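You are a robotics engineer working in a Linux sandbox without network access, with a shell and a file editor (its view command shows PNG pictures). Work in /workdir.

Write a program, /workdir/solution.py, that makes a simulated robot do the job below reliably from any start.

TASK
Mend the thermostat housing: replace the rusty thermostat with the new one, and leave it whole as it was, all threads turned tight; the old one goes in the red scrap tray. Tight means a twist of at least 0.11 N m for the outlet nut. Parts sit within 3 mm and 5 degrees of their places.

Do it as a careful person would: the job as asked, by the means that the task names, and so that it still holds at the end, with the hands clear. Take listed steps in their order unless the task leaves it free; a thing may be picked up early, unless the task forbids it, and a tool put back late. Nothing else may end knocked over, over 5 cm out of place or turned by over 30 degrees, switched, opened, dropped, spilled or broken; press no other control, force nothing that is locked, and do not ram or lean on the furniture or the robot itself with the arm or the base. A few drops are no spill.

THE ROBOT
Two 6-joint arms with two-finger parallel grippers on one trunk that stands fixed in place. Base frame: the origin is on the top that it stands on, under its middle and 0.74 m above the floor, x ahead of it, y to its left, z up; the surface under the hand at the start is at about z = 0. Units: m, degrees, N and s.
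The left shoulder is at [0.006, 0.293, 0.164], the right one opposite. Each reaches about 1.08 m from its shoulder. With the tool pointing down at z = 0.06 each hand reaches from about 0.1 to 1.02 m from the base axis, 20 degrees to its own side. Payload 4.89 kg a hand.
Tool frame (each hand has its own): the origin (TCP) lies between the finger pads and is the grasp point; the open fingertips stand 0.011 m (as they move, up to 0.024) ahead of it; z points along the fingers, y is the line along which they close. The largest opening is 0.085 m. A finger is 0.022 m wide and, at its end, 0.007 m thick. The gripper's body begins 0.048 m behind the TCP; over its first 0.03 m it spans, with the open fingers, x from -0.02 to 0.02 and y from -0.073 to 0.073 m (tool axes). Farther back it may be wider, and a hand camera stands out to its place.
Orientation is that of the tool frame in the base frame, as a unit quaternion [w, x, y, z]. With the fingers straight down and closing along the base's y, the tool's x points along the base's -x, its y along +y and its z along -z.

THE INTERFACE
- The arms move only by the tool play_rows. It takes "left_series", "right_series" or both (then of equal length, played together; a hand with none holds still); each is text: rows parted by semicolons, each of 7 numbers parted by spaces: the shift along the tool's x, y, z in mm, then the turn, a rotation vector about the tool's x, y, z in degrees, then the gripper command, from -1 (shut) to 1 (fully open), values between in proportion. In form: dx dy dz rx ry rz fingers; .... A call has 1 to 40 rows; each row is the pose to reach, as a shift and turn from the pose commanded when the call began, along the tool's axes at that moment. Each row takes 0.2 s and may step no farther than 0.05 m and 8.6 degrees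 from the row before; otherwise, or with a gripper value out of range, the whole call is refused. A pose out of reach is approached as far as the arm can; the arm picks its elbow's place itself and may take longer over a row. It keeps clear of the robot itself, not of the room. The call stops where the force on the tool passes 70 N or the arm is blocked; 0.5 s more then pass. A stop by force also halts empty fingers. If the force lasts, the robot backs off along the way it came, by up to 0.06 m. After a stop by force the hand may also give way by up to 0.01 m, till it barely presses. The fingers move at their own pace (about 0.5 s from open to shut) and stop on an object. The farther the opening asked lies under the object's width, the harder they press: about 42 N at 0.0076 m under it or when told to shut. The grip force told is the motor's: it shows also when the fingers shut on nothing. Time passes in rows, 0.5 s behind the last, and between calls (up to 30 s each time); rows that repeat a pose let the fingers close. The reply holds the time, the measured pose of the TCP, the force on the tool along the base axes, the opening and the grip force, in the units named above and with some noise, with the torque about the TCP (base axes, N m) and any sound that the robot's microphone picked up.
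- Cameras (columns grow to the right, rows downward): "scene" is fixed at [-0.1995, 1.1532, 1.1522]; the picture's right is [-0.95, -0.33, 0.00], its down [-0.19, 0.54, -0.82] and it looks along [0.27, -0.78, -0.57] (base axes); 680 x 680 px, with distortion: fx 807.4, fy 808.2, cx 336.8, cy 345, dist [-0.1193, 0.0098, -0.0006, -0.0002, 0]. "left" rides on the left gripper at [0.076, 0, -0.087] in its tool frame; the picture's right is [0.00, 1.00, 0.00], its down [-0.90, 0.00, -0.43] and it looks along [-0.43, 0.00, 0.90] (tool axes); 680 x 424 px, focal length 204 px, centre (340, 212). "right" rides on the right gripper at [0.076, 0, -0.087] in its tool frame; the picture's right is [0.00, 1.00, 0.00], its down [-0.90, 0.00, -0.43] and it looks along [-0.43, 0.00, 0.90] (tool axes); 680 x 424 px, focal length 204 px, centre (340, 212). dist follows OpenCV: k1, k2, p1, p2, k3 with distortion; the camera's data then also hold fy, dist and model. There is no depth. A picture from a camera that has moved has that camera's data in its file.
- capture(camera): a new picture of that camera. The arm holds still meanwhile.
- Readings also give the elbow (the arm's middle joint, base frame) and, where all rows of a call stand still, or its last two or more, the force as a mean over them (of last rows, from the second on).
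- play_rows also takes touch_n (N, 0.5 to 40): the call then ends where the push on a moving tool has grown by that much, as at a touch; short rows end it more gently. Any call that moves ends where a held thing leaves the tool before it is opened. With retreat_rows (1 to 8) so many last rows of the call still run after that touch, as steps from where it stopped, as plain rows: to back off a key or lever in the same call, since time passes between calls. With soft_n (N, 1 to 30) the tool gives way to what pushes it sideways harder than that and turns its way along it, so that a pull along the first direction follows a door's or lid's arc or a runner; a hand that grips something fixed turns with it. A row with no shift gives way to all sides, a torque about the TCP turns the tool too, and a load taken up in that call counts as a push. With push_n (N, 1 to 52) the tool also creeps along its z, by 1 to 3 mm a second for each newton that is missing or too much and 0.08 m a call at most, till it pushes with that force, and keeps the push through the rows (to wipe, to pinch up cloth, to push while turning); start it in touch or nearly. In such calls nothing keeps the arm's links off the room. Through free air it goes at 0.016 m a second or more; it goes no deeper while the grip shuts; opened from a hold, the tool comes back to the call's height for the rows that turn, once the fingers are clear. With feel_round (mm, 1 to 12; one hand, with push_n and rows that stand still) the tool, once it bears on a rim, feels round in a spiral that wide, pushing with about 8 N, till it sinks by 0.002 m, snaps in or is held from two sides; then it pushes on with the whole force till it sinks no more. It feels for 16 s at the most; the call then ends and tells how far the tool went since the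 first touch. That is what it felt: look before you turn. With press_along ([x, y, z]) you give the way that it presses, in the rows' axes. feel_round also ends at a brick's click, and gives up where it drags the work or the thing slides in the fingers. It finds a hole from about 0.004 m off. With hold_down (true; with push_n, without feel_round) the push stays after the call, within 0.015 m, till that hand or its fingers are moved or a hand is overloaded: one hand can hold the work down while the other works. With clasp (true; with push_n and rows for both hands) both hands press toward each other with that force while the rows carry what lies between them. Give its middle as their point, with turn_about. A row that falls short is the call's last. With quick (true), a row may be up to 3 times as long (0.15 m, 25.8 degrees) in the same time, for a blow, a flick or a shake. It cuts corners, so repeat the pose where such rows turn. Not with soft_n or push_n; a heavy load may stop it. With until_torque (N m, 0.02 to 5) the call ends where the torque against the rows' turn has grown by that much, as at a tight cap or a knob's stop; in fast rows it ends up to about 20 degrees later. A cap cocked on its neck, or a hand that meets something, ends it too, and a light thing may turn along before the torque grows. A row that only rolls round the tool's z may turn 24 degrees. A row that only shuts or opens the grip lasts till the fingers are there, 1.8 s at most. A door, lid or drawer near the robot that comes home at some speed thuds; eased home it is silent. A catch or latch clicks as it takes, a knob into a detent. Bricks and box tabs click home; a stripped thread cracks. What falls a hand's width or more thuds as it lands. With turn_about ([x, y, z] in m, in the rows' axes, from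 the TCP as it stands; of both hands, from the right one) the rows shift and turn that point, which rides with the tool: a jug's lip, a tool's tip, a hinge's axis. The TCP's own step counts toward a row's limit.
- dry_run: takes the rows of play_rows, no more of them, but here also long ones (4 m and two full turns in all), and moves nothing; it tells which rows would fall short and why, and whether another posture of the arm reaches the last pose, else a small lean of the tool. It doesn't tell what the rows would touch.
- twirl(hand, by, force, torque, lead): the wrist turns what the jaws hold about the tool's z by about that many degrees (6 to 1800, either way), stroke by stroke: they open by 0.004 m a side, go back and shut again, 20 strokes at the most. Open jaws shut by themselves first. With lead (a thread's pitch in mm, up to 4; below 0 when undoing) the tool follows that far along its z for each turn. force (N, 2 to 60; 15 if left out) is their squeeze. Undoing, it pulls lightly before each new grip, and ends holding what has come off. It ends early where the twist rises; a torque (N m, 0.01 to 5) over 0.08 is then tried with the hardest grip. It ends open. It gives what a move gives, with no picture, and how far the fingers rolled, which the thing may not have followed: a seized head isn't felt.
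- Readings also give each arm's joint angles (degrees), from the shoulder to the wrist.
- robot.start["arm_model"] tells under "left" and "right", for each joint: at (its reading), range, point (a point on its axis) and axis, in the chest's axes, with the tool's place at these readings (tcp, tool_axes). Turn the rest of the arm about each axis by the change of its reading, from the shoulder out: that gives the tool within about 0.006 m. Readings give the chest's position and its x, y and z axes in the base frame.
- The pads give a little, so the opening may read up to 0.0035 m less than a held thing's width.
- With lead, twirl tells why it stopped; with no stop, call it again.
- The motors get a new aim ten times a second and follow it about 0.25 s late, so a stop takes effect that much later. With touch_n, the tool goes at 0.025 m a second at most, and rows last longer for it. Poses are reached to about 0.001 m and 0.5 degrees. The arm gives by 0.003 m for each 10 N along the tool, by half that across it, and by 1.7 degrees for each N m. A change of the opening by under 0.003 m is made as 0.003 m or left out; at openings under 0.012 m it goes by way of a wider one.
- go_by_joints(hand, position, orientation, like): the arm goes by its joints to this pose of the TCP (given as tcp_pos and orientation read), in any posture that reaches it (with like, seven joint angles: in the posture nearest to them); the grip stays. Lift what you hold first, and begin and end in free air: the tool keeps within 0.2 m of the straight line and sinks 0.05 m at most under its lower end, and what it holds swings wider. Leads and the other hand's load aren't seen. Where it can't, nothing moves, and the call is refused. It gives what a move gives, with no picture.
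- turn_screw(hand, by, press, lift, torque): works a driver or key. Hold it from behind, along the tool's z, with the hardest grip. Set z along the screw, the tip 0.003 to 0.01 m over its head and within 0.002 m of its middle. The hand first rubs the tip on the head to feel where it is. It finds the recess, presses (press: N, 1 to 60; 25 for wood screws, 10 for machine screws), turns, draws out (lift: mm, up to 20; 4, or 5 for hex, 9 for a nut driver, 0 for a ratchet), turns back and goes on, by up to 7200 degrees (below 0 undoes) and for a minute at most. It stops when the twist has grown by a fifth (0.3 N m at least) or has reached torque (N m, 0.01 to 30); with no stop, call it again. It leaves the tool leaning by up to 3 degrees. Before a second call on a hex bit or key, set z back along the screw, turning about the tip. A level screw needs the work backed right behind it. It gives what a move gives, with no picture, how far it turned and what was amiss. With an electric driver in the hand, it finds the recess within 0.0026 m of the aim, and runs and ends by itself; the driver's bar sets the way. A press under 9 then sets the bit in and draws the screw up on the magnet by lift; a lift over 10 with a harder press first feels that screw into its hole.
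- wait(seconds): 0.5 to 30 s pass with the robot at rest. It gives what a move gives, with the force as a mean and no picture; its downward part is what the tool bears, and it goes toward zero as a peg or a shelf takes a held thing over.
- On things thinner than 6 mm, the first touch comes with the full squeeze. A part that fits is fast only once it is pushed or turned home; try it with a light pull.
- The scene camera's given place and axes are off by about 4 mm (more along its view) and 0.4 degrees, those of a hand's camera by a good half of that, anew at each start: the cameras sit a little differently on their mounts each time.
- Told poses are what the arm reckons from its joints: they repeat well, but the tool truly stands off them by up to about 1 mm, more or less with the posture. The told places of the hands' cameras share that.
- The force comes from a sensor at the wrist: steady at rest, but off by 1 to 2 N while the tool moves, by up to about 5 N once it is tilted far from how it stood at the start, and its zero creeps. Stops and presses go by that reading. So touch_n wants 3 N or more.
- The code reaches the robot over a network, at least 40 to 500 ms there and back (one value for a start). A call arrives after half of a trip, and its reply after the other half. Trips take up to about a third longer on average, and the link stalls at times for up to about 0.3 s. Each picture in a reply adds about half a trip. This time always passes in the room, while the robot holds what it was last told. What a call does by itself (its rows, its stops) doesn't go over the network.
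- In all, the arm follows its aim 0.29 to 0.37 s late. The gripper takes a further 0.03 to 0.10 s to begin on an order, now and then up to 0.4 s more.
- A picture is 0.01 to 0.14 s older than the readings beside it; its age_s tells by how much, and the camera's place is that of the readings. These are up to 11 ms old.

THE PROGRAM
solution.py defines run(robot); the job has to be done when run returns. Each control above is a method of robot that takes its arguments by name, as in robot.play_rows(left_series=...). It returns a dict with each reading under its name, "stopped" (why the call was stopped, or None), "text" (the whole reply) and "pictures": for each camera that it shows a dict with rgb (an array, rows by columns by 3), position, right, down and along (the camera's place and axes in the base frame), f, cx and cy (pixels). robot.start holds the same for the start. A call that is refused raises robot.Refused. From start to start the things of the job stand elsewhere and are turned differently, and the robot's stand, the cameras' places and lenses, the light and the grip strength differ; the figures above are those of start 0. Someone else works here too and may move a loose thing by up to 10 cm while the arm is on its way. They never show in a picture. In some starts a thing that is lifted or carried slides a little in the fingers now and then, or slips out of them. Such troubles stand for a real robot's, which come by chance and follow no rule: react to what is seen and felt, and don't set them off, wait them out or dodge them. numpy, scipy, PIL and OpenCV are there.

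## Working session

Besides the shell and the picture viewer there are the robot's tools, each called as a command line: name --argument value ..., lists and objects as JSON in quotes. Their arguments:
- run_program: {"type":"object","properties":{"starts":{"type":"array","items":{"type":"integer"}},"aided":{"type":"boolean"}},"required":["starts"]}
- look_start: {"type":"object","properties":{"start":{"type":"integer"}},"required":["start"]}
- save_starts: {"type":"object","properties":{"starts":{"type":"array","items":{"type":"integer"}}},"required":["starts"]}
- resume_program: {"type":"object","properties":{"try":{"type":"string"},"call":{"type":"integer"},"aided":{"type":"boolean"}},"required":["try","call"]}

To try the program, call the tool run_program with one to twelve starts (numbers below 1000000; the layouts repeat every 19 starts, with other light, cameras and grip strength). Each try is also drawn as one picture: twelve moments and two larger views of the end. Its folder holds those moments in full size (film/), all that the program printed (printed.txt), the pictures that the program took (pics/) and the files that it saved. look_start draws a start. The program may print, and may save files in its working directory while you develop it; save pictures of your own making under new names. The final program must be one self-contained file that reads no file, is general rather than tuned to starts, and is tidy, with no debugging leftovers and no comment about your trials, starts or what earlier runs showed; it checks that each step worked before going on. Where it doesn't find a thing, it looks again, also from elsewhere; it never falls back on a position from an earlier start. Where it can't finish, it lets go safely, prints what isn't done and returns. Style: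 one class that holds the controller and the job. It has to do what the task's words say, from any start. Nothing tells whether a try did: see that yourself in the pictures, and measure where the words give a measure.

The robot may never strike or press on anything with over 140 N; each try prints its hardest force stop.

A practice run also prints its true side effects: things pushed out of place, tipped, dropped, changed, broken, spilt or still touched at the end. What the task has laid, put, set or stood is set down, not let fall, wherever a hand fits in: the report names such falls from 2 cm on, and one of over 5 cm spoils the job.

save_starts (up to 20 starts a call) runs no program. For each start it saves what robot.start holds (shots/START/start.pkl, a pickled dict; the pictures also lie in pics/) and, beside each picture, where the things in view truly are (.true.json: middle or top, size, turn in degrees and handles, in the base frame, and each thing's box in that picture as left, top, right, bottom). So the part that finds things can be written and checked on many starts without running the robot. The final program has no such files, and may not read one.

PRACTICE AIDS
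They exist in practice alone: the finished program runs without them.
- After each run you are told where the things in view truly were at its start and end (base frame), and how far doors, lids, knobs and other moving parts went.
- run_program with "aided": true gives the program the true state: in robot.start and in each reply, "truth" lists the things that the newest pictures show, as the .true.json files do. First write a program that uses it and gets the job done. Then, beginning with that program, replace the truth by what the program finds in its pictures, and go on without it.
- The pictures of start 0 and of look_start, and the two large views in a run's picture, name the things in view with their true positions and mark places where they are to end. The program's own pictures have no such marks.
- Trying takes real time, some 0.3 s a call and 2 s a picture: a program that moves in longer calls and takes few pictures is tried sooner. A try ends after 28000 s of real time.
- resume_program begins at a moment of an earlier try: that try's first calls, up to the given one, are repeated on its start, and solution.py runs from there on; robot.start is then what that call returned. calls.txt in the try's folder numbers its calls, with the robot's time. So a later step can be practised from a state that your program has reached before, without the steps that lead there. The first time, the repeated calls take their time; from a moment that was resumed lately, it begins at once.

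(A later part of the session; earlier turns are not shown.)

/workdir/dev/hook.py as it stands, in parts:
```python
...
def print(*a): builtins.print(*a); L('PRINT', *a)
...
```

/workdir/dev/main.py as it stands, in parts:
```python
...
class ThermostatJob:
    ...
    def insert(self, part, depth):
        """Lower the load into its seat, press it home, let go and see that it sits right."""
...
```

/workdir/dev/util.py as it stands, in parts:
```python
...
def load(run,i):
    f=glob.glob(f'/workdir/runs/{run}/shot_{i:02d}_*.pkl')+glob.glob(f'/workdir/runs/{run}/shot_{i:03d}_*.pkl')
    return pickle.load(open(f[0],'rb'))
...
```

```bash
cd /workdir && sed -n 340,695p dev/main.py
```

```text
            body.append(placed(self.load.hold, self.load.corners))
        wrist = placed(pose, -0.242 * UP)
        dx, dy = self.bases[0] - wrist[:2]
        joints = block(np.linspace(-0.06, 0.2, 9), np.linspace(-0.13, 0.11, 8), [-0.06])
        points = np.vstack([placed(pose, np.vstack(body)),
                            placed(frame(wrist, np.degrees(np.arctan2(dy, dx))), joints)])
        return stance[2] + (self.heights[cells(points)] - points[:, 2]).max()

    # ---- Seeing ----

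    def look(self):
        picture = self.robot.capture(camera=self.hand)["pictures"][self.hand]
        camera = frame(picture["position"])
        camera[:3, :3] = np.column_stack([picture[axis] for axis in ("right", "down", "along")])
        rgb = picture["rgb"].astype(np.float32)
        view = SimpleNamespace(camera=camera, f=picture["f"],
                               centre=np.array([picture["cx"], picture["cy"]]) - 0.5,
                               image=cv2.GaussianBlur(rgb, (0, 0), 0.7),
                               clear=np.ones(rgb.shape[:2], np.float32))
        blocking = finger_solids(self.reading("gripper_width"))
        if self.load:
            blocking.append(placed(self.load.hold, self.load.corners))
        for corners in blocking:
            paint(view.clear, self.project(view, placed(self.measured(), corners)), 0)
        view.clear = cv2.erode(view.clear, np.ones((5, 5)))
        view.hsv = cv2.cvtColor(view.image, cv2.COLOR_RGB2HSV)
        level = cv2.GaussianBlur(rgb.mean(2), (0, 0), 3)[..., None] + 25
        gx, gy = (cv2.Sobel(view.image, -1, *way) / 8 / level for way in ((1, 0), (0, 1)))
        xx, yy, xy = (gx * gx).mean(2), (gy * gy).mean(2), (gx * gy).mean(2)
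        grain = np.dstack([xx - yy, 2 * xy]) * (view.clear / (xx + yy + 0.02 ** 2))[..., None]
        view.grain = cv2.GaussianBlur(grain, (0, 0), 0.45)
        return view

    def project(self, view, points, mount=None):
        seen = placed(inv(view.camera @ (self.mount if mount is None else mount)), points)
        return seen[..., :2] / np.maximum(seen[..., 2:], 0.001) * view.f + view.centre

    @staticmethod
    def coloured(view, colour):
        hue, saturation, value = cv2.split(view.hsv)
        fits = (hue - colour[0]) % 360 <= colour[1] - colour[0]
        return (fits & (saturation >= colour[2]) & (value > 35)).astype(np.float32)

    def outline(self, part, view, pose):
        """The part's edges that a view should show: points, their pixels and the ways across."""
        eye = (inv(pose) @ view.camera @ self.mount)[:3, 3]
        points, ways, one, other = part.edges.transpose(1, 0, 2)
        front = [((eye - points) * normal).sum(1) > 0 for normal in (one, other)]
        shown = (front[0] != front[1]) | (front[0] & ((one * other).sum(1) < 0.7))
        points, ways = points[shown], ways[shown]
        pixels = self.project(view, placed(pose, points))
        shown = sample(view.clear, pixels) > 0.5
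        for planes in part.planes:
            slope = (eye - points) @ planes[:, :3].T + 1e-12
            cut = -(points @ planes[:, :3].T + planes[:, 3] + 0.0002) / slope
            shown &= np.where(slope < 0, cut, 0).max(1) >= np.where(slope > 0, cut, 1).min(1)
        along = self.project(view, placed(pose, points + 0.0001 * ways)) - pixels
        across = along[:, ::-1] * [1, -1] / (norm(along, axis=1, keepdims=True) + 1e-12)
        return points[shown], pixels[shown], across[shown]

    def search(self, part, views, poses, shifts, detail=80):
        """(score, pose) for each pose at its best shift, best first; a perfect match scores 1."""
        results = []
        for pose in poses:
            scores = 0
            for view in views:
                points, _, across = self.outline(part, view, pose)
                every = len(points) // detail + 1
                (x, y), points = across[::every].T, placed(pose, points[::every])
                grain = sample(view.grain, self.project(view, points + shifts[:, None]))
                agreement = grain[..., 0] @ (x * x - y * y) + grain[..., 1] @ (2 * x * y)
                scores = scores + agreement / max(len(points), 25) / len(views)
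            results.append((scores.max(), frame(shifts[scores.argmax()]) @ pose))
        return sorted(results, key=lambda result: -result[0])

    def match(self, part, view, pose, reach):
        """For each edge point: the nearest edge in the picture, the way across and a weight."""
        points, pixels, across = self.outline(part, view, pose)
        steps = np.arange(-reach - 0.5, reach + 0.51, 0.25)
        profile = sample(view.image, pixels[:, None] + across[:, None] * steps[:, None])
        profile /= profile.mean((1, 2), keepdims=True) + 25
        slope, steps = norm(profile[:, 4:] - profile[:, :-4], axis=2), steps[2:-2]
        slope *= slope == ndimage.maximum_filter1d(slope, 3, mode="constant", cval=9)
        best = np.argmax(np.sqrt(slope) * np.exp(-0.5 * (steps / reach) ** 2), axis=1)
        weights = np.clip(slope[np.arange(len(best)), best] / 0.08 - 0.2, 0, 1)
        return points, pixels + across * steps[best, None], across * weights[:, None]

    def misfit(self, views, matches, pose, scale, mount=None):
        """How many pixels each matched edge lies off, with the far ones damped."""
        gaps = np.hstack([((self.project(view, placed(pose, points), mount) - pixels) * across).sum(1)
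                          for view, (points, pixels, across) in zip(views, matches)])
        return np.sign(gaps) * scale * np.sqrt(np.log1p((gaps / scale) ** 2))

    def refine(self, part, views, pose, tilts=True):
        """Draw a pose onto the edges in the views; gives (score, pose)."""
        middle = frame(placed(pose, UP * part.height / 2))
        start, amounts = inv(middle) @ pose, np.zeros(6)
        leeway = np.array([0.005, 0.005, 0.003, 0.06 * tilts, 0.06 * tilts, 0.15])
        for reach in (3, 2, 1.5, 1.5):
            matches = [self.match(part, view, pose, reach) for view in views]
            amounts = least_squares(lambda x: np.r_[x, self.misfit(
                views, matches, middle @ nudge(x * leeway) @ start, reach / 4)],
                amounts, max_nfev=12).x
            pose = middle @ nudge(amounts * leeway) @ start
        return self.search(part, views, [pose], np.zeros((1, 3)), detail=1000)[0]

    def recognise(self, part, views, guess):
        """The part's pose if the views show it near a point, upright or fallen over."""
        best, best_pose = 0.42, None
        for tilt, roll in ((0, 0), *part.rests):
            handicap = 0.13 if tilt % 180 else 0  # a lying part's flanks mirror the bench
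            if handicap and best > 0.5:
                break
            rest = frame(tilt=tilt, roll=roll)
            rest[:2, 3] = -placed(rest, UP * part.height / 2)[:2]
            rest[2, 3] = -placed(rest, part.corners)[:, 2].min() if tilt else 0
            yaws = np.arange(0, 360 if tilt % 180 else part.symmetry,
                             np.clip(0.17 / part.radius, 4, 15))
            span = np.linspace(-1, 1, 21) * (0.009 + 0.2 * part.radius)
            found = self.search(part, views, [frame(guess, yaw) @ rest for yaw in yaws],
                                block(span, span, [0]))
            tilts = len(views) > 1 and (part.radius > 0.02 or tilt % 180 > 0)
            for _, pose in found[:3]:
                score, pose = self.refine(part, views, pose, tilts)
                if score + handicap > best:
                    best, best_pose = score + handicap, pose
        return best_pose

    def suggest(self, part):
        """Places on the bench where the survey shows something of the part's size and colour."""
        evidence = 0
        for view in self.views:
            if part.colour:
                likeness = self.coloured(view, part.colour)
            else:
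                likeness = np.float32((view.ceiling > 0.1) & (view.shade > 0.8))
            height = part.height / 2 if part.colour else 0.008
            seen = sample(likeness * view.clear, self.project(view, PLAN + UP * height))
            sigma = (0.55 * part.radius + 0.004) / CELL
            xx, xy, yy = (ndimage.gaussian_filter(seen, sigma, order) * sigma ** 2
                          for order in ((2, 0), (1, 1), (0, 2)))
            evidence = evidence + np.maximum(0, -(xx + yy) / 2 - np.hypot((xx - yy) / 2, xy))
        evidence *= self.clutter < part.height + 2 * part.radius + 0.06
        for other in self.nuts:
            if other is not part and part.colour is None:
                evidence *= distances(other.pose[:2, 3]) > 0.012
        peaks = (evidence == ndimage.maximum_filter(evidence, 7)) & (evidence > 0.1)
        return PLAN[peaks][np.argsort(-evidence[peaks])]

    def survey(self, shift=0.0):
        """Look down from three places and work out how high things stand on the bench."""
        places = ((0.45, 0.32), (0.6, 0.06), (0.45, -0.2))
        self.views = []
        for x, y in places if self.stance[1] > 0.06 else places[::-1]:
            self.fly(np.array([x + shift, y + shift, 0.35, 0, -25.5]), 0 if self.load else OPEN)
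            self.views.append(self.look())
        self.carve()

    def carve(self):
        """A column over the bench ends where some view sees past it to something lower."""
        self.clutter = np.full(PLAN.shape[:2], 0.27, np.float32)
        for view in self.views:
            middle = self.project(view, PLAN[distances((0.3, 0.05)) < 0.3])
            bench = np.median(sample(view.image, middle), axis=0) + 1
            hue, tint, view.shade = cv2.split(cv2.cvtColor(view.image / bench, cv2.COLOR_RGB2HSV))
            plain = ((norm(cv2.blur(view.grain, (3, 3)), axis=2) < 0.4) & (tint < 0.22)
                     & (view.shade < 1.9) & (view.clear > 0))
            labels = ndimage.label(ndimage.binary_opening(plain, np.ones((3, 3))))[0]
            counts = np.bincount(sample(np.float32(labels), np.rint(middle)).astype(int))
            view.ceiling = np.float32(np.where((hue < BRASS[1]) & (tint > 0.24), 0.052, 1))
            view.ceiling[(self.coloured(view, RED) > 0) & (tint > 0.24)] = 0.028
            if self.housing is not None:
                for corners in self.known_solids():
                    paint(view.ceiling, self.project(view, corners), 0.028)
            view.ceiling[view.clear == 0] = 1
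            view.ceiling[labels == 1 + np.argmax(np.r_[counts[1:], 0])] = 0
            for height in np.r_[0:0.06:0.006, 0.06:0.27:0.015]:
                tall = self.clutter > height
                pixels = np.rint(self.project(view, PLAN[tall] + UP * height))
                free = 1 - sample(1 - view.ceiling, pixels) <= height
                self.clutter[tall] = np.where(free, height, self.clutter[tall])
        self.chart()

    def known_solids(self):
        solids = [placed(self.housing, corners) for corners in housing_solids()]
        if self.outlet.pose is self.outlet.seat:
            solids += [placed(self.outlet.pose, corners) for corners in self.outlet.solids]
        return solids

    def chart(self):
        """The heights that the hand keeps above: clutter, housing and robot, with a margin."""
        heights = self.clutter.copy()
        for corners in self.known_solids() if self.housing is not None else ():
            layer = np.zeros_like(heights)
            paint(layer, np.column_stack(cells(corners)[::-1]), corners[:, 2].max())
            heights = np.maximum(heights, layer)
        for middle, radius in ((self.bases[0], 0.085), (self.bases[1], 0.085), ((0, 0), 0.06)):
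            heights[distances(middle) < radius] = 0.2
        heights = cv2.dilate(heights, cv2.getStructuringElement(cv2.MORPH_ELLIPSE, (7, 7)))
        self.heights = heights + 0.006 * (heights > 0)

    def inspect(self, part, guess):
        """Look at a place closely from three sides; the part's pose if it is there."""
        views = []
        for yaw in sorted((50, -45, -140), reverse=bool(self.stance[3] > -45)):
            for lean in (0, -25, 25):
                stance = stance_of(tool(np.r_[guess + UP * part.height, yaw, lean])
                                   @ frame(-UP * (0.045 + part.radius / 2)))
                extra = max(0, self.lowest(stance, OPEN) - stance[2])
                if extra < 0.09 and self.reachable(stance + RISE * extra):
                    self.fly(stance + RISE * extra, OPEN)
                    views.append(self.look())
                    break
        return self.recognise(part, views, guess) if views else None

    def locate(self, part):
        """Find a part where it was last, else wherever a survey shows something like it."""
        for shift in (None, 0.0, -0.07, 0.07):
            if shift is not None:
                self.survey(shift)
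            guesses = list(self.suggest(part)[:4])
            if part.pose is not None:
                last = part.pose[:3, 3]
                guesses.sort(key=lambda guess: norm(guess - last))
                if part.seat is not None and norm((last - part.seat[:3, 3])[:2]) < 0.03:
                    guesses.insert(0, part.seat[:3, 3])
                elif shift is None and all(norm(guess - last) > 0.01 for guess in guesses):
                    guesses.insert(1, last)
            for guess in guesses[:1] if shift is None else guesses:
                pose = self.inspect(part, guess)
                if pose is not None:
                    part.pose = pose
                    return
        raise RuntimeError(f"the {part.name} isn't to be seen")

    def spot_housing(self):
        """The rough pose of the outlet on the housing, from the round mouth of its neck."""
        found = []
        mouth = turned((0.0131, 0), (0.0162, 0), sides=12)
        top = UP * (GASKET_SEAT + self.outlet.height)
        for view in self.views:
            pixels = self.project(view, PLAN[..., None, :] + top + mouth)
            x, y = np.moveaxis(pixels - self.project(view, PLAN[..., None, :] + top), -1, 0)
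            grain = sample(cv2.GaussianBlur(view.grain, (0, 0), 1), pixels)
            score = ((grain[..., 0] * (x * x - y * y) + grain[..., 1] * 2 * x * y)
                     / (x * x + y * y + 1e-9)).mean(-1)
            peaks = score == ndimage.maximum_filter(score, 5)
            span = (-0.002, 0, 0.002)
            for place in PLAN[peaks][np.argsort(-score[peaks])[:3]]:
                poses = [frame(place + UP * GASKET_SEAT, yaw) for yaw in range(-180, 180, 3)]
                found += self.search(self.outlet, [view], poses, block(span, span, [0]))[:1]
        return max(found, key=lambda result: result[0])

    def calibrate(self, views, pose):
        """Solve for the outlet's pose and the camera's place on the hand together."""
        span, amounts = np.linspace(-0.014, 0.014, 29), np.zeros(9)
        poses = [self.search(self.outlet, [view], [pose], block(span, span, [0]))[0][1]
                 for view in views]
        poses = [self.refine(self.outlet, [view], seen, False)[1] for view, seen in zip(views, poses)]

        def unpack(x):
            return pose @ frame([0.02 * x[0], 0.02 * x[1], 0], 10 * x[2]), nudge(0.004 * x[3:])

        for scale in (5, 0.5, 0.4):
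            matches = [self.match(self.outlet, view, seen, 1.5) for view, seen in zip(views, poses)]
            amounts = least_squares(lambda x: np.r_[x, self.misfit(
                views, matches, unpack(x)[0], scale, unpack(x)[1])], amounts, max_nfev=30).x
            solved, self.mount = unpack(amounts)
            poses = [solved] * len(views)
        return self.search(self.outlet, views, poses[:1], np.zeros((1, 3)), detail=1000)[0]

    def gasket_clings(self):
        """Whether the gasket's blue tab shows under the outlet in the hand."""
        view = self.look()
        tab = block(np.linspace(-0.055, -0.043, 5), np.linspace(-0.008, 0.008, 5), [0.003])
        pixels = self.project(view, placed(self.measured() @ self.outlet.hold, tab))
        return sample(self.coloured(view, (*BLUE[:2], 0.25)), pixels).mean() > 0.5

    # ---- Handling ----

    def take(self, part, stances, width, opening):
        """Shut the fingers on a part, from the best of some stances that is clear and in reach."""
        pose, part.pose = part.pose, part.pose.copy()
        if pose[2, 3] < 0.03:
            middle = placed(pose, UP * part.height / 2)
            self.clutter[distances(middle) < 1.2 * part.radius + 0.016] = 0
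        self.chart()

        def overlap(stance):
            return max(0, self.lowest(stance, opening) - stance[2] - 0.008)

        for stance in sorted(stances, key=lambda s: overlap(s) + 1e-4 * abs(s[4])
                             + 1e-6 * abs(s[3] + 30)):
            if self.reachable(stance):
                break
        else:
            raise RuntimeError(f"the hand can't get at the {part.name}")
        if overlap(stance) > 0.03:
            raise RuntimeError(f"there is no room for the hand round the {part.name}")
        top = placed(pose, part.corners)[:, 2].max() + fingertip(opening) + 0.008
        self.fly(stance + RISE * (top - stance[2]), opening)
        if self.creep(stance[2]) and self.stance[2] > stance[2] + 0.003:
            raise RuntimeError(f"the fingers met something over the {part.name}")
        part.hold = inv(self.measured()) @ pose
        if abs(self.grip(0) - width) > 0.0025:
            raise RuntimeError(f"the fingers missed the {part.name}")
        self.load, self.release_lean = part, stance[4]

    def pick_up(self, part):
        """Take a part that stands upright by its grasp, and draw it up out of any seat."""
        upright = frame(placed(part.pose, part.grasp), yaw_of(part.pose))
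        stances = [stance_of(upright @ tool([0, 0, 0.011 * abs(np.sin(np.radians(lean))), yaw, lean])
                             @ frame(-UP * fingertip(part.width)))
                   for lean in (0, -15, 15, -25, 25) for yaw in part.grasp_yaws]
        part.pose = upright @ frame(-np.array(part.grasp))
        self.take(part, stances, part.width, part.opening)
        part.hold[1, 3] -= placed(part.hold, part.grasp)[1]
        if part is not self.outlet:
            skew = (self.stance[3] - yaw_of(upright) + 15) % 30 - 15
            part.hold = part.hold @ frame(part.grasp, skew) @ frame(-np.array(part.grasp))
        if self.creep(self.stance[2] + (0.036 if part.pose[2, 3] > 0.03 else 0.01), 35):
            raise RuntimeError(f"the {part.name} doesn't come up")

    def pick_up_fallen(self, part):
        """Take a fallen part across its rim, so that leaning the hand will stand it up."""
        x, y, z = part.pose[:3, 2]
        headings = range(0, 360, 45) if z < -0.95 else [np.degrees(np.arctan2(y, x))]
        rim = placed(part.pose, UP * part.rim)
        back = fingertip(2 * part.radius) - 0.42 * part.radius
        stances = [stance_of(tool([*rim, heading + yaw, lean]) @ frame(-UP * back))
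                   for heading in headings for yaw, lean in ((180, 16), (0, -20), (180, 1), (0, -1))]
        self.take(part, stances, 2 * part.radius, 2 * part.radius + 0.012)
        lean = self.release_lean
        self.release_lean = np.clip(lean - np.sign(lean) * tilt_of(part.pose), -55, 45)
        self.creep(self.stance[2] + 0.01, 20)

    def landing(self, place, yaw):
        """The stance in which the load, or else a fingertip, just touches down at a place."""
        part, turn = self.load, tool([0, 0, 0, yaw, self.release_lean])
        corners = np.vstack([placed(part.hold, part.corners), finger_solids(part.width)[1]])
        middle = placed(turn @ part.hold, UP * part.height / 2)
        return np.r_[place - [*middle[:2], placed(turn, corners)[:, 2].min()], yaw, self.release_lean]

    def free_spot(self):
        """A landing on bare bench, with room for the hand and a short, clear way there."""
        part, here = self.load, self.stance
        room = ndimage.distance_transform_edt(self.heights == 0) * CELL - part.radius
        usable = (room > 0.015) & (abs(distances(self.bases[0]) - 0.56) < 0.23) & (PLAN[..., 0] > 0.14)
        places, room = PLAN[::4, ::4][usable[::4, ::4]], room[::4, ::4][usable[::4, ::4]]
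        crossed = self.heights[cells(np.linspace(here[:3], places, 30))].mean(0)
        cost = norm((places - here[:3])[:, :2], axis=1) * (1 + 30 * crossed) - 4 * np.minimum(room, 0.05)
        for place in places[np.argsort(cost)]:
            for yaw in sorted(range(-150, 91, 30), key=lambda yaw: abs(yaw - here[3] / 2)):
                stance = self.landing(place, yaw)
                outward = place[:2] - self.bases[0]
                if (tool(stance)[:2, 2] @ outward / norm(outward) < 0.35
```

```bash
cd /workdir && cat runs/014_start19/printed.txt | head -20; grep -n -B8 -A6 "passed its" runs/014_start19/log.txt | cut -c1-260 | head -120
```

```text
Trouble: stopped in row 16 (left hand): the force on the tool passed its limit at 70 N (the readings are from after the stop); the commanded pose is now the measured one
Trouble: stopped in row 16 (left hand): the force on the tool passed its limit at 71 N (the readings are from after the stop); the commanded pose is now the measured one
Trouble: stopped in row 16 (left hand): the force on the tool passed its limit at 75 N (the readings are from after the stop); the commanded pose is now the measured one
Trouble: stopped in row 16 (left hand): the force on the tool passed its limit at 79 N (the readings are from after the stop); the commanded pose is now the measured one
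Trouble: the scrap tray isn't where it was
The job is done.
137-   > fly [  0.45   0.32   0.35   0.   -25.5 ] 0.0850 t 325.6
138-    . 329.4 11 [0.4497 0.3197 0.3508] [ -0.2 -25.4] F [1.4, -0.3, 0.6] Mz -0.02 w 0.0853 0.1 
139-    . 330.9 2 [0.4508 0.3202 0.3508] [ -0.2 -25.4] F [1.7, -0.1, 0.7] Mz -0.01 w 0.0853 0.1 
140-    . 332.3 2 [0.4499 0.3195 0.3507] [ -0.2 -25.4] F [1.6, 0.1, 0.2] Mz -0.01 w 0.0853 0.1 
141-    . 333.8 2 [0.4497 0.3195 0.3499] [  0.3 -25.4] F [1.3, 0.1, 0.4] Mz 0.01 w 0.0853 0.1 
142-   shot 15 thermostat stand [0.28, 0.22, 0.017] -90.0 0
143-  > unscrew right nut t 333.8
144-   > fly [ 0.2976 -0.101   0.13   65.7323  0.    ] 0.0230 t 333.8
145:    . 338.4 18 [ 0.318  -0.0417  0.171 ] [57.9 -2.1] F [-0.7, -1.0, 3.2] Mz -0.02 w 0.0211 0.1 STOP stopped in row 16 (left hand): the force on the tool passed its limit at 70 N (the readings are from after the stop); the commanded pose is now the measured
146:  PRINT Trouble: stopped in row 16 (left hand): the force on the tool passed its limit at 70 N (the readings are from after the stop); the commanded pose is now the measured one
147-  > free_hand t 338.4
148-   . 341.8 2 [ 0.3191 -0.041   0.1704] [57.5 -2. ] F [1.1, 0.1, 0.7] Mz -0.02 w 0.032 0.1 
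149-   . 346.2 17 [ 0.3193 -0.0412  0.2098] [57.5 -2. ] F [0.6, 0.0, 0.5] Mz -0.03 w 0.032 0.1 touch_n 
150-  > survey t 346.2
151-   > fly [  0.45  -0.2    0.35   0.   -25.5 ] 0.0850 t 346.2
152-    . 349.9 13 [ 0.4501 -0.2008  0.3494] [ -0.5 -25.5] F [1.5, 0.6, 0.4] Mz 0.03 w 0.0853 0.0 
--
156-   > fly [  0.6    0.06   0.35   0.   -25.5 ] 0.0850 t 352.7
157-    . 356.8 12 [0.5999 0.06   0.3501] [  0.2 -25.4] F [1.9, -0.1, 0.5] Mz -0.02 w 0.0853 0.0 
158-   shot 17 leaflet [0.613, -0.059, 0.133] -90.0 0
159-   > fly [  0.45   0.32   0.35   0.   -25.5 ] 0.0850 t 356.8
160-    . 360.8 12 [0.4502 0.3202 0.3499] [  0.2 -25.4] F [1.5, -0.5, -0.1] Mz -0.04 w 0.0853 0.1 
161-   shot 18 thermostat stand [0.28, 0.22, 0.017] -90.0 0
162-  > unscrew right nut t 360.8
163-   > fly [ 0.2976 -0.101   0.13   65.7323  0.    ] 0.0230 t 360.8
164:    . 365.5 18 [ 0.3161 -0.047   0.1695] [58.2 -1. ] F [0.2, -0.9, 2.4] Mz 0.0 w 0.0235 0.0 STOP stopped in row 16 (left hand): the force on the tool passed its limit at 71 N (the readings are from after the stop); the commanded pose is now the measured on
165:  PRINT Trouble: stopped in row 16 (left hand): the force on the tool passed its limit at 71 N (the readings are from after the stop); the commanded pose is now the measured one
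166-  > free_hand t 365.5
167-   . 368.8 2 [ 0.3167 -0.0463  0.1689] [58.2 -0.9] F [0.7, 0.0, 0.2] Mz -0.01 w 0.0347 0.0 
168-   . 373.3 17 [ 0.3169 -0.0466  0.2095] [58.2 -0.9] F [1.0, 0.0, 0.2] Mz -0.03 w 0.0347 0.2 touch_n 
169-  > survey t 373.3
170-   > fly [  0.45  -0.2    0.35   0.   -25.5 ] 0.0850 t 373.3
171-    . 376.9 13 [ 0.4512 -0.1996  0.3487] [  0.1 -25.8] F [1.4, -0.3, 0.0] Mz -0.02 w 0.0847 0.1 
--
179-   > fly [  0.45   0.32   0.35   0.   -25.5 ] 0.0850 t 385.3
180-    . 389.3 12 [0.4508 0.32   0.3493] [ -0.2 -25.2] F [2.1, -0.4, -0.2] Mz -0.03 w 0.0853 0.1 
181-    . 390.8 2 [0.4509 0.3199 0.3493] [ -0.2 -25.2] F [2.2, -0.5, -0.2] Mz -0.04 w 0.0853 0.0 
182-    . 392.2 2 [0.4506 0.3209 0.3503] [  0.  -25.5] F [2.1, 0.2, 0.0] Mz 0.0 w 0.0853 0.2 
183-    . 393.6 2 [0.4503 0.3199 0.3504] [  0.  -25.5] F [2.1, 0.2, 0.0] Mz 0.0 w 0.0847 0.1 
184-   shot 21 thermostat stand [0.28, 0.22, 0.017] -90.0 0
185-  > unscrew right nut t 393.6
186-   > fly [ 0.2976 -0.101   0.13   65.7323  0.    ] 0.0230 t 393.6
187:    . 398.3 18 [ 0.3176 -0.0448  0.1708] [57.9 -1.9] F [-0.8, -1.1, 3.8] Mz -0.04 w 0.0231 0.1 STOP stopped in row 16 (left hand): the force on the tool passed its limit at 75 N (the readings are from after the stop); the commanded pose is now the measured
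188:  PRINT Trouble: stopped in row 16 (left hand): the force on the tool passed its limit at 75 N (the readings are from after the stop); the commanded pose is now the measured one
189-  > free_hand t 398.3
190-   . 401.6 2 [ 0.3188 -0.0436  0.1703] [57.9 -2. ] F [0.8, -0.3, 0.7] Mz -0.02 w 0.0313 0.1 
191-   . 406.1 17 [ 0.3187 -0.0441  0.2099] [57.9 -2.2] F [0.9, 0.0, 0.0] Mz -0.02 w 0.0313 0.0 touch_n 
192-  > survey t 406.1
193-   > fly [  0.45  -0.2    0.35   0.   -25.5 ] 0.0850 t 406.1
194-    . 409.7 13 [ 0.4512 -0.1998  0.3488] [  0.1 -25.3] F [1.6, -0.1, -0.1] Mz -0.02 w 0.0853 0.1 
--
200-    . 418.1 2 [0.6005 0.0601 0.3492] [  0.1 -25.7] F [1.4, -0.3, 0.2] Mz -0.03 w 0.0853 0.1 
201-    . 419.5 2 [0.5997 0.0598 0.3502] [  0.1 -25.4] F [2.2, 0.1, 0.4] Mz 0.0 w 0.0853 0.1 
202-   shot 23 leaflet [0.613, -0.059, 0.133] -90.0 0
203-   > fly [  0.45   0.32   0.35   0.   -25.5 ] 0.0850 t 419.5
204-    . 423.5 12 [0.4502 0.3202 0.3493] [ -0.2 -25.5] F [1.8, -0.7, 0.2] Mz -0.06 w 0.0853 0.0 
205-   shot 24 thermostat stand [0.28, 0.22, 0.017] -90.0 0
206-  > unscrew right nut t 423.5
207-   > fly [ 0.2976 -0.101   0.13   65.7323  0.    ] 0.0230 t 423.5
208:    . 428.2 18 [ 0.3202 -0.0404  0.1705] [57.2 -1.3] F [-1.0, -1.6, 4.7] Mz -0.06 w 0.0279 0.0 STOP stopped in row 16 (left hand): the force on the tool passed its limit at 79 N (the readings are from after the stop); the commanded pose is now the measured
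209:  PRINT Trouble: stopped in row 16 (left hand): the force on the tool passed its limit at 79 N (the readings are from after the stop); the commanded pose is now the measured one
210-  > free_hand t 428.2
211-   . 431.5 2 [ 0.3205 -0.0385  0.17  ] [57.3 -1.2] F [1.3, -0.6, 0.2] Mz -0.01 w 0.0357 0.0 
212-   . 435.9 17 [ 0.3208 -0.0387  0.2098] [57.3 -1.2] F [1.1, -0.4, 0.4] Mz -0.02 w 0.0357 0.0 touch_n 
213-  > survey t 435.9
214-   > fly [  0.45  -0.2    0.35   0.   -25.5 ] 0.0850 t 435.9
215-    . 439.6 13 [ 0.4513 -0.1974  0.3501] [  0.1 -25.2] F [1.8, 0.0, 0.2] Mz -0.02 w 0.0853 0.0 
```

```bash
cd /workdir && grep -n -B14 -A8 "fell short" runs/014_start37/log.txt | cut -c1-230 | head -130
```

```text
222-   > fly [  0.6    0.06   0.35   0.   -25.5 ] 0.0850 t 483.8
223-    . 487.1 12 [0.6005 0.0602 0.3502] [ -0.3 -25.5] F [0.7, -0.9, -0.1] Mz -0.05 w 0.0851 0.1 
224-   shot 21 leaflet [0.466, 0.229, 0.133] -89.0 0
225-   > fly [  0.45   0.32   0.35   0.   -25.5 ] 0.0850 t 487.1
226-    . 490.4 12 [0.4496 0.3194 0.3505] [  0.1 -25.7] F [1.5, -0.8, 0.3] Mz -0.04 w 0.0851 0.0 
227-    . 491.6 2 [0.4497 0.3193 0.3505] [  0.1 -25.7] F [1.3, -0.7, 0.0] Mz -0.03 w 0.0851 0.1 
228-    . 492.7 2 [0.4507 0.3194 0.3504] [  0.1 -25.7] F [1.5, -0.8, -0.2] Mz -0.04 w 0.0851 0.1 
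229-    . 493.9 2 [0.4504 0.3208 0.3504] [  0.1 -25.7] F [1.1, -0.8, -0.1] Mz -0.04 w 0.0851 0.1 
230-   shot 22 leaflet [0.466, 0.229, 0.133] -89.0 0
231-  > locate scrap tray t 493.9
232-   suggest scrap tray = [[ 0.156 -0.132  0.   ]]
233-   > inspect scrap tray [ 0.156 -0.132  0.   ] t 493.9
234-    > fly [ 0.156  -0.132   0.1125 50.      0.    ] 0.0850 t 493.9
235-     . 498.7 20 [ 0.1624 -0.1196  0.2897] [48.7 -0.1] F [-0.2, 0.0, 0.4] Mz 0.03 w 0.0851 0.1  left hand out of reach, approached as far as the arm can: row 18 (row 18: the arm would meet the other arm; short by 0.009 m and 1.
236:  PRINT Trouble: the arm fell short of its aim
237-  > free_hand t 498.7
238-   . 501.4 2 [ 0.1624 -0.1195  0.2897] [48.7 -0.1] F [0.1, 0.3, 0.5] Mz 0.03 w 0.0851 0.0 
239-   . 505.4 16 [ 0.1623 -0.1199  0.3294] [48.7 -0.1] F [0.1, -0.1, -0.2] Mz 0.02 w 0.0851 0.0 touch_n 
240-  > survey t 505.4
241-   > fly [  0.45  -0.2    0.35   0.   -25.5 ] 0.0850 t 505.4
242-    . 508.6 12 [ 0.45   -0.2003  0.3495] [ -0.1 -25.5] F [0.4, -0.1, 0.1] Mz 0.01 w 0.0851 0.1 
243-   shot 23 outlet gasket [0.465, -0.183, 0.009] -75.0 0
244-   > fly [  0.6    0.06   0.35   0.   -25.5 ] 0.0850 t 508.6
245-    . 511.9 12 [0.6001 0.0598 0.3484] [  0.1 -25.5] F [1.1, -0.6, -0.2] Mz -0.02 w 0.0851 0.0 
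246-    . 513.0 2 [0.6001 0.0599 0.3503] [  0.1 -25.5] F [0.7, -0.5, -0.5] Mz -0.03 w 0.0851 0.1 
247-   shot 24 leaflet [0.466, 0.229, 0.133] -89.0 0
248-   > fly [  0.45   0.32   0.35   0.   -25.5 ] 0.0850 t 513.0
249-    . 516.4 12 [0.4503 0.3199 0.3511] [ -0.1 -25.7] F [1.6, -0.4, -0.3] Mz -0.03 w 0.0851 0.1 
250-    . 517.5 2 [0.4501 0.32   0.3512] [ -0.1 -25.7] F [1.8, -0.4, -0.3] Mz -0.03 w 0.0851 0.1 
251-    . 518.7 2 [0.45   0.3202 0.3499] [  0.1 -25.5] F [1.1, -0.5, 0.0] Mz -0.05 w 0.0851 0.1 
252-   shot 25 leaflet [0.466, 0.229, 0.133] -89.0 0
253-  > locate scrap tray t 518.7
254-   suggest scrap tray = [[ 0.156 -0.132  0.   ]]
255-   > inspect scrap tray [ 0.156 -0.132  0.   ] t 518.7
256-    > fly [ 0.156  -0.132   0.1125 50.      0.    ] 0.0850 t 518.7
257-     . 523.5 20 [ 0.163  -0.1222  0.2924] [48.9 -0.8] F [0.4, 0.5, 0.1] Mz 0.01 w 0.0851 0.0  left hand out of reach, approached as far as the arm can: row 18 (row 18: the arm would meet the other arm; short by 0.008 m and 1.0
258:  PRINT Trouble: the arm fell short of its aim
259-  > free_hand t 523.5
260-   . 526.2 2 [ 0.1631 -0.1223  0.2925] [48.9 -0.7] F [0.2, 0.4, 0.3] Mz 0.01 w 0.0851 0.0 
261-   . 530.2 16 [ 0.163  -0.1219  0.3324] [48.9 -0.7] F [0.0, 0.0, -0.2] Mz -0.02 w 0.0851 0.0 touch_n 
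262-  > survey t 530.2
263-   > fly [  0.45  -0.2    0.35   0.   -25.5 ] 0.0850 t 530.2
264-    . 533.5 12 [ 0.4495 -0.2002  0.3507] [  0.1 -25.3] F [0.3, -0.3, 0.1] Mz -0.03 w 0.0851 0.0 
265-    . 534.6 2 [ 0.4496 -0.2002  0.3507] [  0.1 -25.3] F [0.4, -0.2, -0.3] Mz -0.03 w 0.0851 0.0 
266-    . 535.8 2 [ 0.4492 -0.2001  0.35  ] [  0.1 -25.3] F [0.9, -0.1, 0.1] Mz -0.01 w 0.0851 0.1 
--
268-   shot 26 outlet gasket [0.465, -0.183, 0.009] -75.0 0
269-   > fly [  0.6    0.06   0.35   0.   -25.5 ] 0.0850 t 536.9
270-    . 540.0 11 [0.6011 0.0591 0.3494] [ -0.2 -25.7] F [1.2, -0.7, -0.5] Mz -0.04 w 0.0851 0.0 
271-    . 541.2 2 [0.5996 0.0606 0.3495] [ -0.2 -25.7] F [0.6, -0.9, 0.2] Mz -0.05 w 0.0851 0.1 
272-    . 542.4 2 [0.5999 0.0604 0.3505] [  0.1 -25.4] F [0.9, -0.4, -0.1] Mz -0.04 w 0.0851 0.0 
273-   shot 27 leaflet [0.466, 0.229, 0.133] -89.0 0
274-   > fly [  0.45   0.32   0.35   0.   -25.5 ] 0.0850 t 542.4
275-    . 545.7 12 [0.4496 0.3195 0.3501] [  0.1 -25.4] F [1.2, -0.8, -0.1] Mz -0.06 w 0.0851 0.1 
276-   shot 28 leaflet [0.466, 0.229, 0.133] -89.0 0
277-  > locate scrap tray t 545.7
278-   suggest scrap tray = [[ 0.156 -0.132  0.   ]]
279-   > inspect scrap tray [ 0.156 -0.132  0.   ] t 545.7
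280-    > fly [ 0.156  -0.132   0.1125 50.      0.    ] 0.0850 t 545.7
281-     . 550.5 20 [ 0.1636 -0.1206  0.291 ] [48.5 -0.4] F [0.2, 0.6, -0.2] Mz 0.01 w 0.0851 0.1  left hand out of reach, approached as far as the arm can: row 18 (row 18: the arm would meet the other arm; short by 0.009 m and 1.
282:  PRINT Trouble: the arm fell short of its aim
283-  > free_hand t 550.5
284-   . 553.3 2 [ 0.1636 -0.1205  0.2911] [48.5 -0.5] F [0.1, 0.7, -0.1] Mz 0.02 w 0.0851 0.1 
285-   . 557.2 16 [ 0.1637 -0.1201  0.3308] [48.5 -0.5] F [-0.1, -0.1, -0.3] Mz 0.01 w 0.0851 0.0 touch_n 
286-  > survey t 557.2
287-   > fly [  0.45  -0.2    0.35   0.   -25.5 ] 0.0850 t 557.2
288-    . 560.4 12 [ 0.4504 -0.1986  0.3493] [  0.2 -25.7] F [1.3, -0.5, 0.1] Mz -0.03 w 0.0851 0.1 
289-    . 561.5 2 [ 0.4495 -0.2     0.3501] [  0.2 -25.8] F [0.8, 0.0, -0.1] Mz -0.01 w 0.0851 0.0 
290-   shot 29 outlet gasket [0.465, -0.183, 0.009] -75.0 0
291-   > fly [  0.6    0.06   0.35   0.   -25.5 ] 0.0850 t 561.5
292-    . 564.9 12 [0.6008 0.0603 0.3502] [ -0.3 -25.3] F [0.7, -0.4, -0.2] Mz -0.05 w 0.0851 0.1 
293-    . 566.0 2 [0.5997 0.0598 0.3502] [ -0.3 -25.3] F [1.1, -0.7, -0.2] Mz -0.07 w 0.0851 0.1 
294-   shot 30 leaflet [0.466, 0.229, 0.133] -89.0 0
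295-   > fly [  0.45   0.32   0.35   0.   -25.5 ] 0.0850 t 566.0
296-    . 569.3 12 [0.4497 0.32   0.3501] [ -0.1 -25.5] F [0.7, -0.8, 0.0] Mz -0.04 w 0.0851 0.0 
297-   shot 31 leaflet [0.466, 0.229, 0.133] -89.0 0
298-  > locate scrap tray t 569.3
299-   suggest scrap tray = [[ 0.156 -0.132  0.   ]]
300-   > inspect scrap tray [ 0.156 -0.132  0.   ] t 569.3
301-    > fly [ 0.156  -0.132   0.1125 50.      0.    ] 0.0850 t 569.3
302-     . 574.2 20 [ 0.1638 -0.1221  0.2927] [48.9 -0.3] F [0.3, 0.3, 0.0] Mz 0.02 w 0.0851 0.0  left hand out of reach, approached as far as the arm can: row 18 (row 18: the arm would meet the other arm; short by 0.009 m and 1.0
303:  PRINT Trouble: the arm fell short of its aim
304-  > free_hand t 574.2
305-   . 576.9 2 [ 0.164  -0.122   0.2928] [48.9 -0.4] F [0.3, 0.5, 0.1] Mz 0.01 w 0.0851 0.1 
306-   . 580.9 16 [ 0.164  -0.1221  0.3323] [48.9 -0.4] F [-0.1, -0.1, -0.5] Mz 0.0 w 0.0851 0.1 touch_n 
307-  > survey t 580.9
308-   > fly [  0.45  -0.2    0.35   0.   -25.5 ] 0.0850 t 580.9
309-    . 584.0 12 [ 0.4509 -0.1995  0.3485] [  0.1 -25.9] F [0.8, -0.7, 0.0] Mz -0.05 w 0.0851 0.1 
310-    . 585.2 2 [ 0.4494 -0.2     0.3503] [  0.1 -25.4] F [0.9, -0.2, -0.4] Mz -0.02 w 0.0851 0.0 
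311-   shot 32 outlet gasket [0.465, -0.183, 0.009] -75.0 0
312-   > fly [  0.6    0.06   0.35   0.   -25.5 ] 0.0850 t 585.2
313-    . 588.5 12 [0.6006 0.0593 0.3503] [  0.1 -25.4] F [0.7, -0.8, -0.4] Mz -0.04 w 0.0851 0.1 
314-    . 589.7 2 [0.6006 0.0592 0.3502] [  0.1 -25.4] F [0.6, -0.7, -0.2] Mz -0.04 w 0.0851 0.0 
315-    . 590.8 2 [0.6003 0.0601 0.3499] [ -0.5 -25.4] F [0.6, -0.7, -0.2] Mz -0.05 w 0.0851 0.2 
316-   shot 33 leaflet [0.466, 0.229, 0.133] -89.0 0
317-   > fly [  0.45   0.32   0.35   0.   -25.5 ] 0.0850 t 590.8
318-    . 594.1 12 [0.4499 0.3203 0.3493] [ -0.2 -25.5] F [1.3, -0.9, 0.3] Mz -0.07 w 0.0851 0.1 
319-   shot 34 leaflet [0.466, 0.229, 0.133] -89.0 0
320-  > locate scrap tray t 594.1
321-   suggest scrap tray = [[ 0.156 -0.132  0.   ]]
322-   > inspect scrap tray [ 0.156 -0.132  0.   ] t 594.1
323-    > fly [ 0.156  -0.132   0.1125 50.      0.    ] 0.0850 t 594.1
324-     . 599.0 20 [ 0.1631 -0.1224  0.2932] [49.  -0.6] F [-0.1, 0.3, 0.4] Mz 0.02 w 0.0851 0.2  left hand out of reach, approached as far as the arm can: row 18 (row 18: the arm would meet the other arm; short by 0.008 m and 1.
325:  PRINT Trouble: the arm fell short of its aim
326- > free_hand t 599.0
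327-  . 601.7 2 [ 0.1633 -0.1223  0.2932] [49.  -0.7] F [-0.2, 0.3, 0.1] Mz 0.02 w 0.0851 0.0 
328-  . 605.6 16 [ 0.1632 -0.1223  0.333 ] [49.  -0.7] F [0.3, -0.3, -0.3] Mz 0.0 w 0.0851 0.1 touch_n 
329- . 606.8 2 [ 0.1632 -0.1224  0.3331] [49.  -0.7] F [0.1, -0.1, -0.6] Mz 0.0 w 0.0851 0.1 
330- PRINT Not done: put the rusty thermostat in the scrap tray; fit the new thermostat; put the gasket and the outlet back; screw the left nut on tight; screw the far nut on tight; screw the right nut on tight
```

```bash
cd /workdir && grep -n -B14 -A8 "fell short" runs/014_start32/log.txt | cut -c1-230 | head -60; grep -n -B40 -A3 "isn't where it was" runs/014_start19/log.txt | cut -c1-200
```

```text
354-    . 590.5 12 [0.6004 0.0598 0.3503] [  0.2 -25.3] F [-1.2, -1.1, 2.2] Mz -0.05 w 0.0852 0.0 
355-   shot 40 leaflet [0.575, -0.058, 0.133] -95.0 0
356-   > fly [  0.45   0.32   0.35   0.   -25.5 ] 0.0850 t 590.5
357-    . 593.8 12 [0.4506 0.3206 0.3496] [ -0.2 -25.7] F [-0.5, -0.5, 2.6] Mz -0.01 w 0.0852 0.0 
358-    . 594.9 2 [0.4507 0.3205 0.3495] [ -0.2 -25.7] F [-0.6, -0.7, 2.5] Mz -0.02 w 0.0852 0.0 
359-    . 596.0 2 [0.45   0.3196 0.3508] [  0.2 -25.4] F [-0.9, -0.7, 2.4] Mz -0.02 w 0.0852 0.1 
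360-    . 597.1 2 [0.45   0.3195 0.3508] [  0.2 -25.4] F [-0.6, -0.9, 2.3] Mz -0.04 w 0.0852 0.0 
361-   shot 41 outlet gasket [0.497, 0.377, 0.009] -75.0 0
362-  > fetch new thermostat t 597.1
363-   > locate new thermostat t 597.1
364-    suggest new thermostat = [[ 0.136  0.22   0.   ] [ 0.28   0.36   0.   ] [ 0.28   0.292  0.   ] [ 0.772 -0.368  0.   ]]
365-    > inspect new thermostat [0.136 0.22  0.   ] t 597.1
366-     > fly [ 0.136   0.22    0.1083 50.      0.    ] 0.0850 t 597.1
367-      . 600.9 15 [0.1507 0.2265 0.1193] [47.4 -1.1] F [0.4, 0.2, 0.7] Mz 0.03 w 0.0852 0.1  left hand out of reach, approached as far as the arm can: row 13 (row 13: the arm would meet the robot's body; short by 0.014 m and 2.
368:  PRINT Trouble: the arm fell short of its aim
369-  > free_hand t 600.9
370-   . 603.5 2 [0.1508 0.2264 0.1195] [47.4 -1.2] F [0.5, 0.2, 1.1] Mz 0.03 w 0.0852 0.0 
371-   . 607.4 16 [0.1514 0.2263 0.1592] [47.4 -1.2] F [-0.2, -0.5, 0.4] Mz 0.01 w 0.0852 0.0 touch_n 
372-  > survey t 607.4
373-   > fly [  0.45   0.32   0.35   0.   -25.5 ] 0.0850 t 607.4
374-    . 611.0 14 [0.4503 0.3206 0.3501] [  0.2 -25.5] F [-1.6, -0.3, 2.1] Mz 0.0 w 0.0852 0.0 
375-   shot 42 outlet gasket [0.497, 0.377, 0.009] -75.0 0
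376-   > fly [  0.6    0.06   0.35   0.   -25.5 ] 0.0850 t 611.0
314-    shot 35 red scrap tray [0.147, -0.08, 0.014] 108.0 0
315-    > fly [  0.144   -0.108    0.1125 -45.       0.    ] 0.0850 t 649.4
316-     . 655.2 19 [ 0.1445 -0.1078  0.1125] [-44.9  -0.3] F [1.3, -0.3, 0.8] Mz -0.01 w 0.0853 0.1 
317-    shot 36 red scrap tray [0.147, -0.08, 0.014] 108.0 0
318-    > fly [   0.144    -0.108     0.1125 -140.        0.    ] 0.0850 t 655.2
319-     . 661.0 19 [ 0.1446 -0.108   0.1122] [-140.1    0.3] F [1.0, -0.2, 0.6] Mz 0.0 w 0.0853 0.1 
320-    shot 37 red scrap tray [0.147, -0.08, 0.014] 108.0 0
321-    refine scrap tray (view,view,view) <[ 0.1514 -0.0832  0.    ] y108.0 t0.0> True = (0.4976,<[ 0.1511 -0.0838 -0.0015] y107.9 t0.6>)
322-    refine scrap tray (view,view,view) <[ 0.144  -0.0832  0.    ] y104.0 t0.0> True = (0.5263,<[ 0.144  -0.0825  0.002 ] y105.1 t3.2>)
323-    refine scrap tray (view,view,view) <[ 0.1465 -0.0832  0.    ] y112.0 t0.0> True = (0.5050,<[ 0.1463 -0.0825  0.0007] y111.5 t1.0>)
324-    recognise scrap tray (view,view,view) [ 0.144 -0.108  0.   ] = <[ 0.144  -0.0825  0.002 ] y105.1 t3.2>
325-  > fetch rusty thermostat t 661.0
326-   > locate rusty thermostat t 661.0
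327-    suggest rusty thermostat = [[ 0.32  -0.012  0.   ] [ 0.304 -0.04   0.   ] [ 0.316 -0.072  0.   ] [ 0.016  0.652  0.   ]]
328-    > inspect rusty thermostat [ 0.3298 -0.0297  0.037 ] t 661.0
329-     > fly [   0.3298   -0.0297    0.1453 -140.        0.    ] 0.0850 t 661.0
330-      . 664.9 8 [ 0.3301 -0.0302  0.1453] [-140.1   -0.2] F [1.6, -0.6, 0.3] Mz -0.01 w 0.0853 0.1 
331-     shot 38 rusty thermostat [0.33, -0.03, 0.063] -90.0 0
332-     > fly [  0.3298  -0.0297   0.1453 -45.       0.    ] 0.0850 t 664.9
333-      . 670.7 19 [ 0.33   -0.0304  0.1456] [-45.3  -0. ] F [1.0, 0.0, 0.3] Mz -0.02 w 0.0853 0.0 
334-     shot 39 rusty thermostat [0.33, -0.03, 0.063] -90.0 0
335-     > fly [ 0.3298 -0.0297  0.1453 50.      0.    ] 0.0850 t 670.7
336-      . 676.5 19 [ 0.3295 -0.0297  0.1463] [50.1 -0. ] F [1.1, -0.9, 0.2] Mz -0.02 w 0.0853 0.0 
337-      . 677.9 2 [ 0.3296 -0.0297  0.1461] [50.1 -0. ] F [0.9, -0.8, 0.1] Mz -0.02 w 0.0853 0.0 
338-      . 679.4 2 [ 0.3298 -0.0298  0.1448] [50.1 -0. ] F [0.9, -0.4, 0.3] Mz -0.02 w 0.0853 0.0 
339-     shot 40 rusty thermostat [0.33, -0.03, 0.063] -90.0 0
340-     refine rusty thermostat (view,view,view) <[ 0.3298 -0.0297  0.037 ] y93.0 t0.0> True = (0.5683,<[ 0.3307 -0.0303  0.0377] y90.7 t1.4>)
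341-     refine rusty thermostat (view,view,view) <[ 0.3298 -0.0297  0.037 ] y86.3 t0.0> True = (0.5727,<[ 0.3305 -0.0306  0.0375] y90.5 t1.3>)
342-     refine rusty thermostat (view,view,view) <[ 0.3298 -0.0297  0.037 ] y79.7 t0.0> True = (0.5682,<[ 0.3306 -0.0306  0.0376] y86.7 t1.8>)
343-     recognise rusty thermostat (view,view,view) [ 0.3298 -0.0297  0.037 ] = <[ 0.3305 -0.0306  0.0375] y90.5 t1.3>
344-   > pick_up rusty thermostat t 679.4
345-    > fly [  0.3299  -0.0299   0.1198 -89.4861   0.    ] 0.0260 t 679.4
346-     . 687.3 28 [ 0.3296 -0.0298  0.1199] [-89.4  -0.1] F [1.2, -0.1, 1.0] Mz 0.0 w 0.0265 0.0 
347-    . 690.0 8 [ 0.33   -0.0301  0.1006] [-89.4  -0.1] F [0.9, -1.1, 0.6] Mz -0.01 w 0.0265 0.0 touch_n 
348-    . 691.6 2 [ 0.33   -0.03    0.1007] [-89.4  -0.1] F [0.5, -0.4, 0.9] Mz -0.02 w 0.0119 39.0 
349-    . 695.7 15 [ 0.3296 -0.0301  0.136 ] [-89.4  -0.1] F [1.2, -0.5, -0.7] Mz -0.02 w 0.0119 38.8 touch_n 
350-  > fly [  0.144   -0.0827   0.1421 -90.       0.    ] t 695.7
351-   . 699.9 14 [ 0.144  -0.0823  0.1415] [-89.9  -0.1] F [1.4, -0.5, -0.2] Mz -0.03 w 0.0119 38.4 
352-  shot 41 rusty thermostat [0.144, -0.082, 0.103] -90.0 0
353-  refine scrap tray (view) <[ 0.144  -0.0825  0.002 ] y105.1 t3.2> False = (0.3218,<[ 0.1443 -0.0818  0.0053] y106.4 t3.2>)
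354:  PRINT Trouble: the scrap tray isn't where it was
355-  > free_hand t 699.9
356-   . 706.8 17 [ 0.1442 -0.0827  0.1814] [-89.9  -0.1] F [0.8, -0.5, -0.9] Mz -0.03 w 0.0119 38.8 touch_n 
357-   > survey t 706.8
```

```bash
cd /workdir && cat dev/data.py; python - <<'E'
import sys; sys.path.insert(0,'dev')
import json,glob
for s in range(19):
    f=sorted(glob.glob(f'shots/{s}/pics/*scene*.true.json'))
    if not f: continue
    T=json.load(open(f[0]))
    T=T if isinstance(T,list) else T.get('things',T)
    print(s,[(t['name'][:12],t['centre'][:2],t['yaw'],t['size'] if 'tray' in t['name'] else '') for t in T if 'centre' in t and ('tray' in t['name'] or t['name'].startswith('rusty'))])
print([t['name'] for t in T])
E
```

```text
import glob,json,os,pickle,sys
sys.path.insert(0,'/workdir/dev')
from util import *
RUNS=[f'008_start{s}' for s in (1,6,11,12,13)]+['009_start2']+[f'011_start{s}' for s in (0,3,4,5,8,9,10,14,15,16,17)]
def truth0(s):
    T={}
    for f in glob.glob(f'/workdir/shots/{s%19}/pics/*.true.json'):
        for t in json.load(open(f))['things']:
            if 'centre' in t: T[t['name']]=t
    return T
def Hof(run):
    return np.array(truth0(int(run.split('start')[1]))['water outlet']['centre'])-[0.016,0,0.109]
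from vis import *
NECK=np.concatenate([ring(0.0131,0.147,n=24),ring(0.0162,0.147,n=24)])
OUT=np.concatenate([triangle(0.08,0.0133),NECK])
SOL=[(0,0,0.027,0.08,0.097),(0,0,0.022,0.08,0.107),(0,0,0.018,0.08,0.1455)]+[(s[0],s[1],0.008,0.08,0.092) for s in STUDS]
def cal(r):
    f=f'/workdir/runs/{r}/cal.npy'
    if not os.path.exists(f):
        (t,R,m,q),M,res=calib([view(load(r,i)) for i in range(5)],OUT,SOL,Hof(r),spin(0)); np.save(f,m)
    return np.load(f)
def crop(v,P,hw,S,pts=None,gam=0.75):
    c=project(v,np.array(P,float)).round().astype(int)
    im=cv2.resize(cv2.getRectSubPix(v['rgb'][...,::-1].copy(),(2*hw+1,2*hw+1),tuple(map(float,c))),None,fx=S,fy=S,interpolation=cv2.INTER_CUBIC)
    im=(255*(im/255.)**gam).astype(np.uint8)
    if pts is not None:
        for a in project(v,pts): cv2.circle(im,tuple(((a-c+hw+0.5)*S-0.5).round().astype(int).tolist()),1,(0,0,255),-1)
    return np.ascontiguousarray(im[::-1,::-1])
def near(p,name):
    c=[t for t in p['truth'] if t['name']==name and 'centre' in t]
    return min(c,key=lambda t:np.linalg.norm(t['centre']-p['pose'][0])) if c else None
0 []
1 [('red scrap tr', [0.351, -0.182], -125.0, [0.14, 0.1, 0.028])]
2 [('red scrap tr', [0.372, -0.151], -127.0, [0.14, 0.1, 0.028])]
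3 [('rusty thermo', [0.28, -0.03], -90.0, ''), ('red scrap tr', [0.234, -0.282], -82.0, [0.14, 0.1, 0.028])]
4 []
5 [('red scrap tr', [0.381, -0.221], -76.0, [0.14, 0.1, 0.028])]
6 [('red scrap tr', [0.29, -0.105], -109.0, [0.14, 0.1, 0.028])]
7 [('rusty thermo', [0.33, -0.03], -90.0, ''), ('red scrap tr', [0.31, -0.337], -73.0, [0.14, 0.1, 0.028])]
8 [('red scrap tr', [0.32, -0.21], -118.0, [0.14, 0.1, 0.028])]
9 []
10 []
11 [('red scrap tr', [0.21, -0.336], -70.0, [0.14, 0.1, 0.028])]
12 [('rusty thermo', [0.23, -0.08], -90.0, '')]
13 [('red scrap tr', [0.352, -0.203], -71.0, [0.14, 0.1, 0.028])]
14 []
15 [('rusty thermo', [0.28, 0.02], -90.0, '')]
16 []
17 []
18 []
['new thermostat', 'outlet gasket', 'water outlet', 'outlet nut', 'outlet nut', 'outlet nut', 'red scrap tray', 'leaflet']
```

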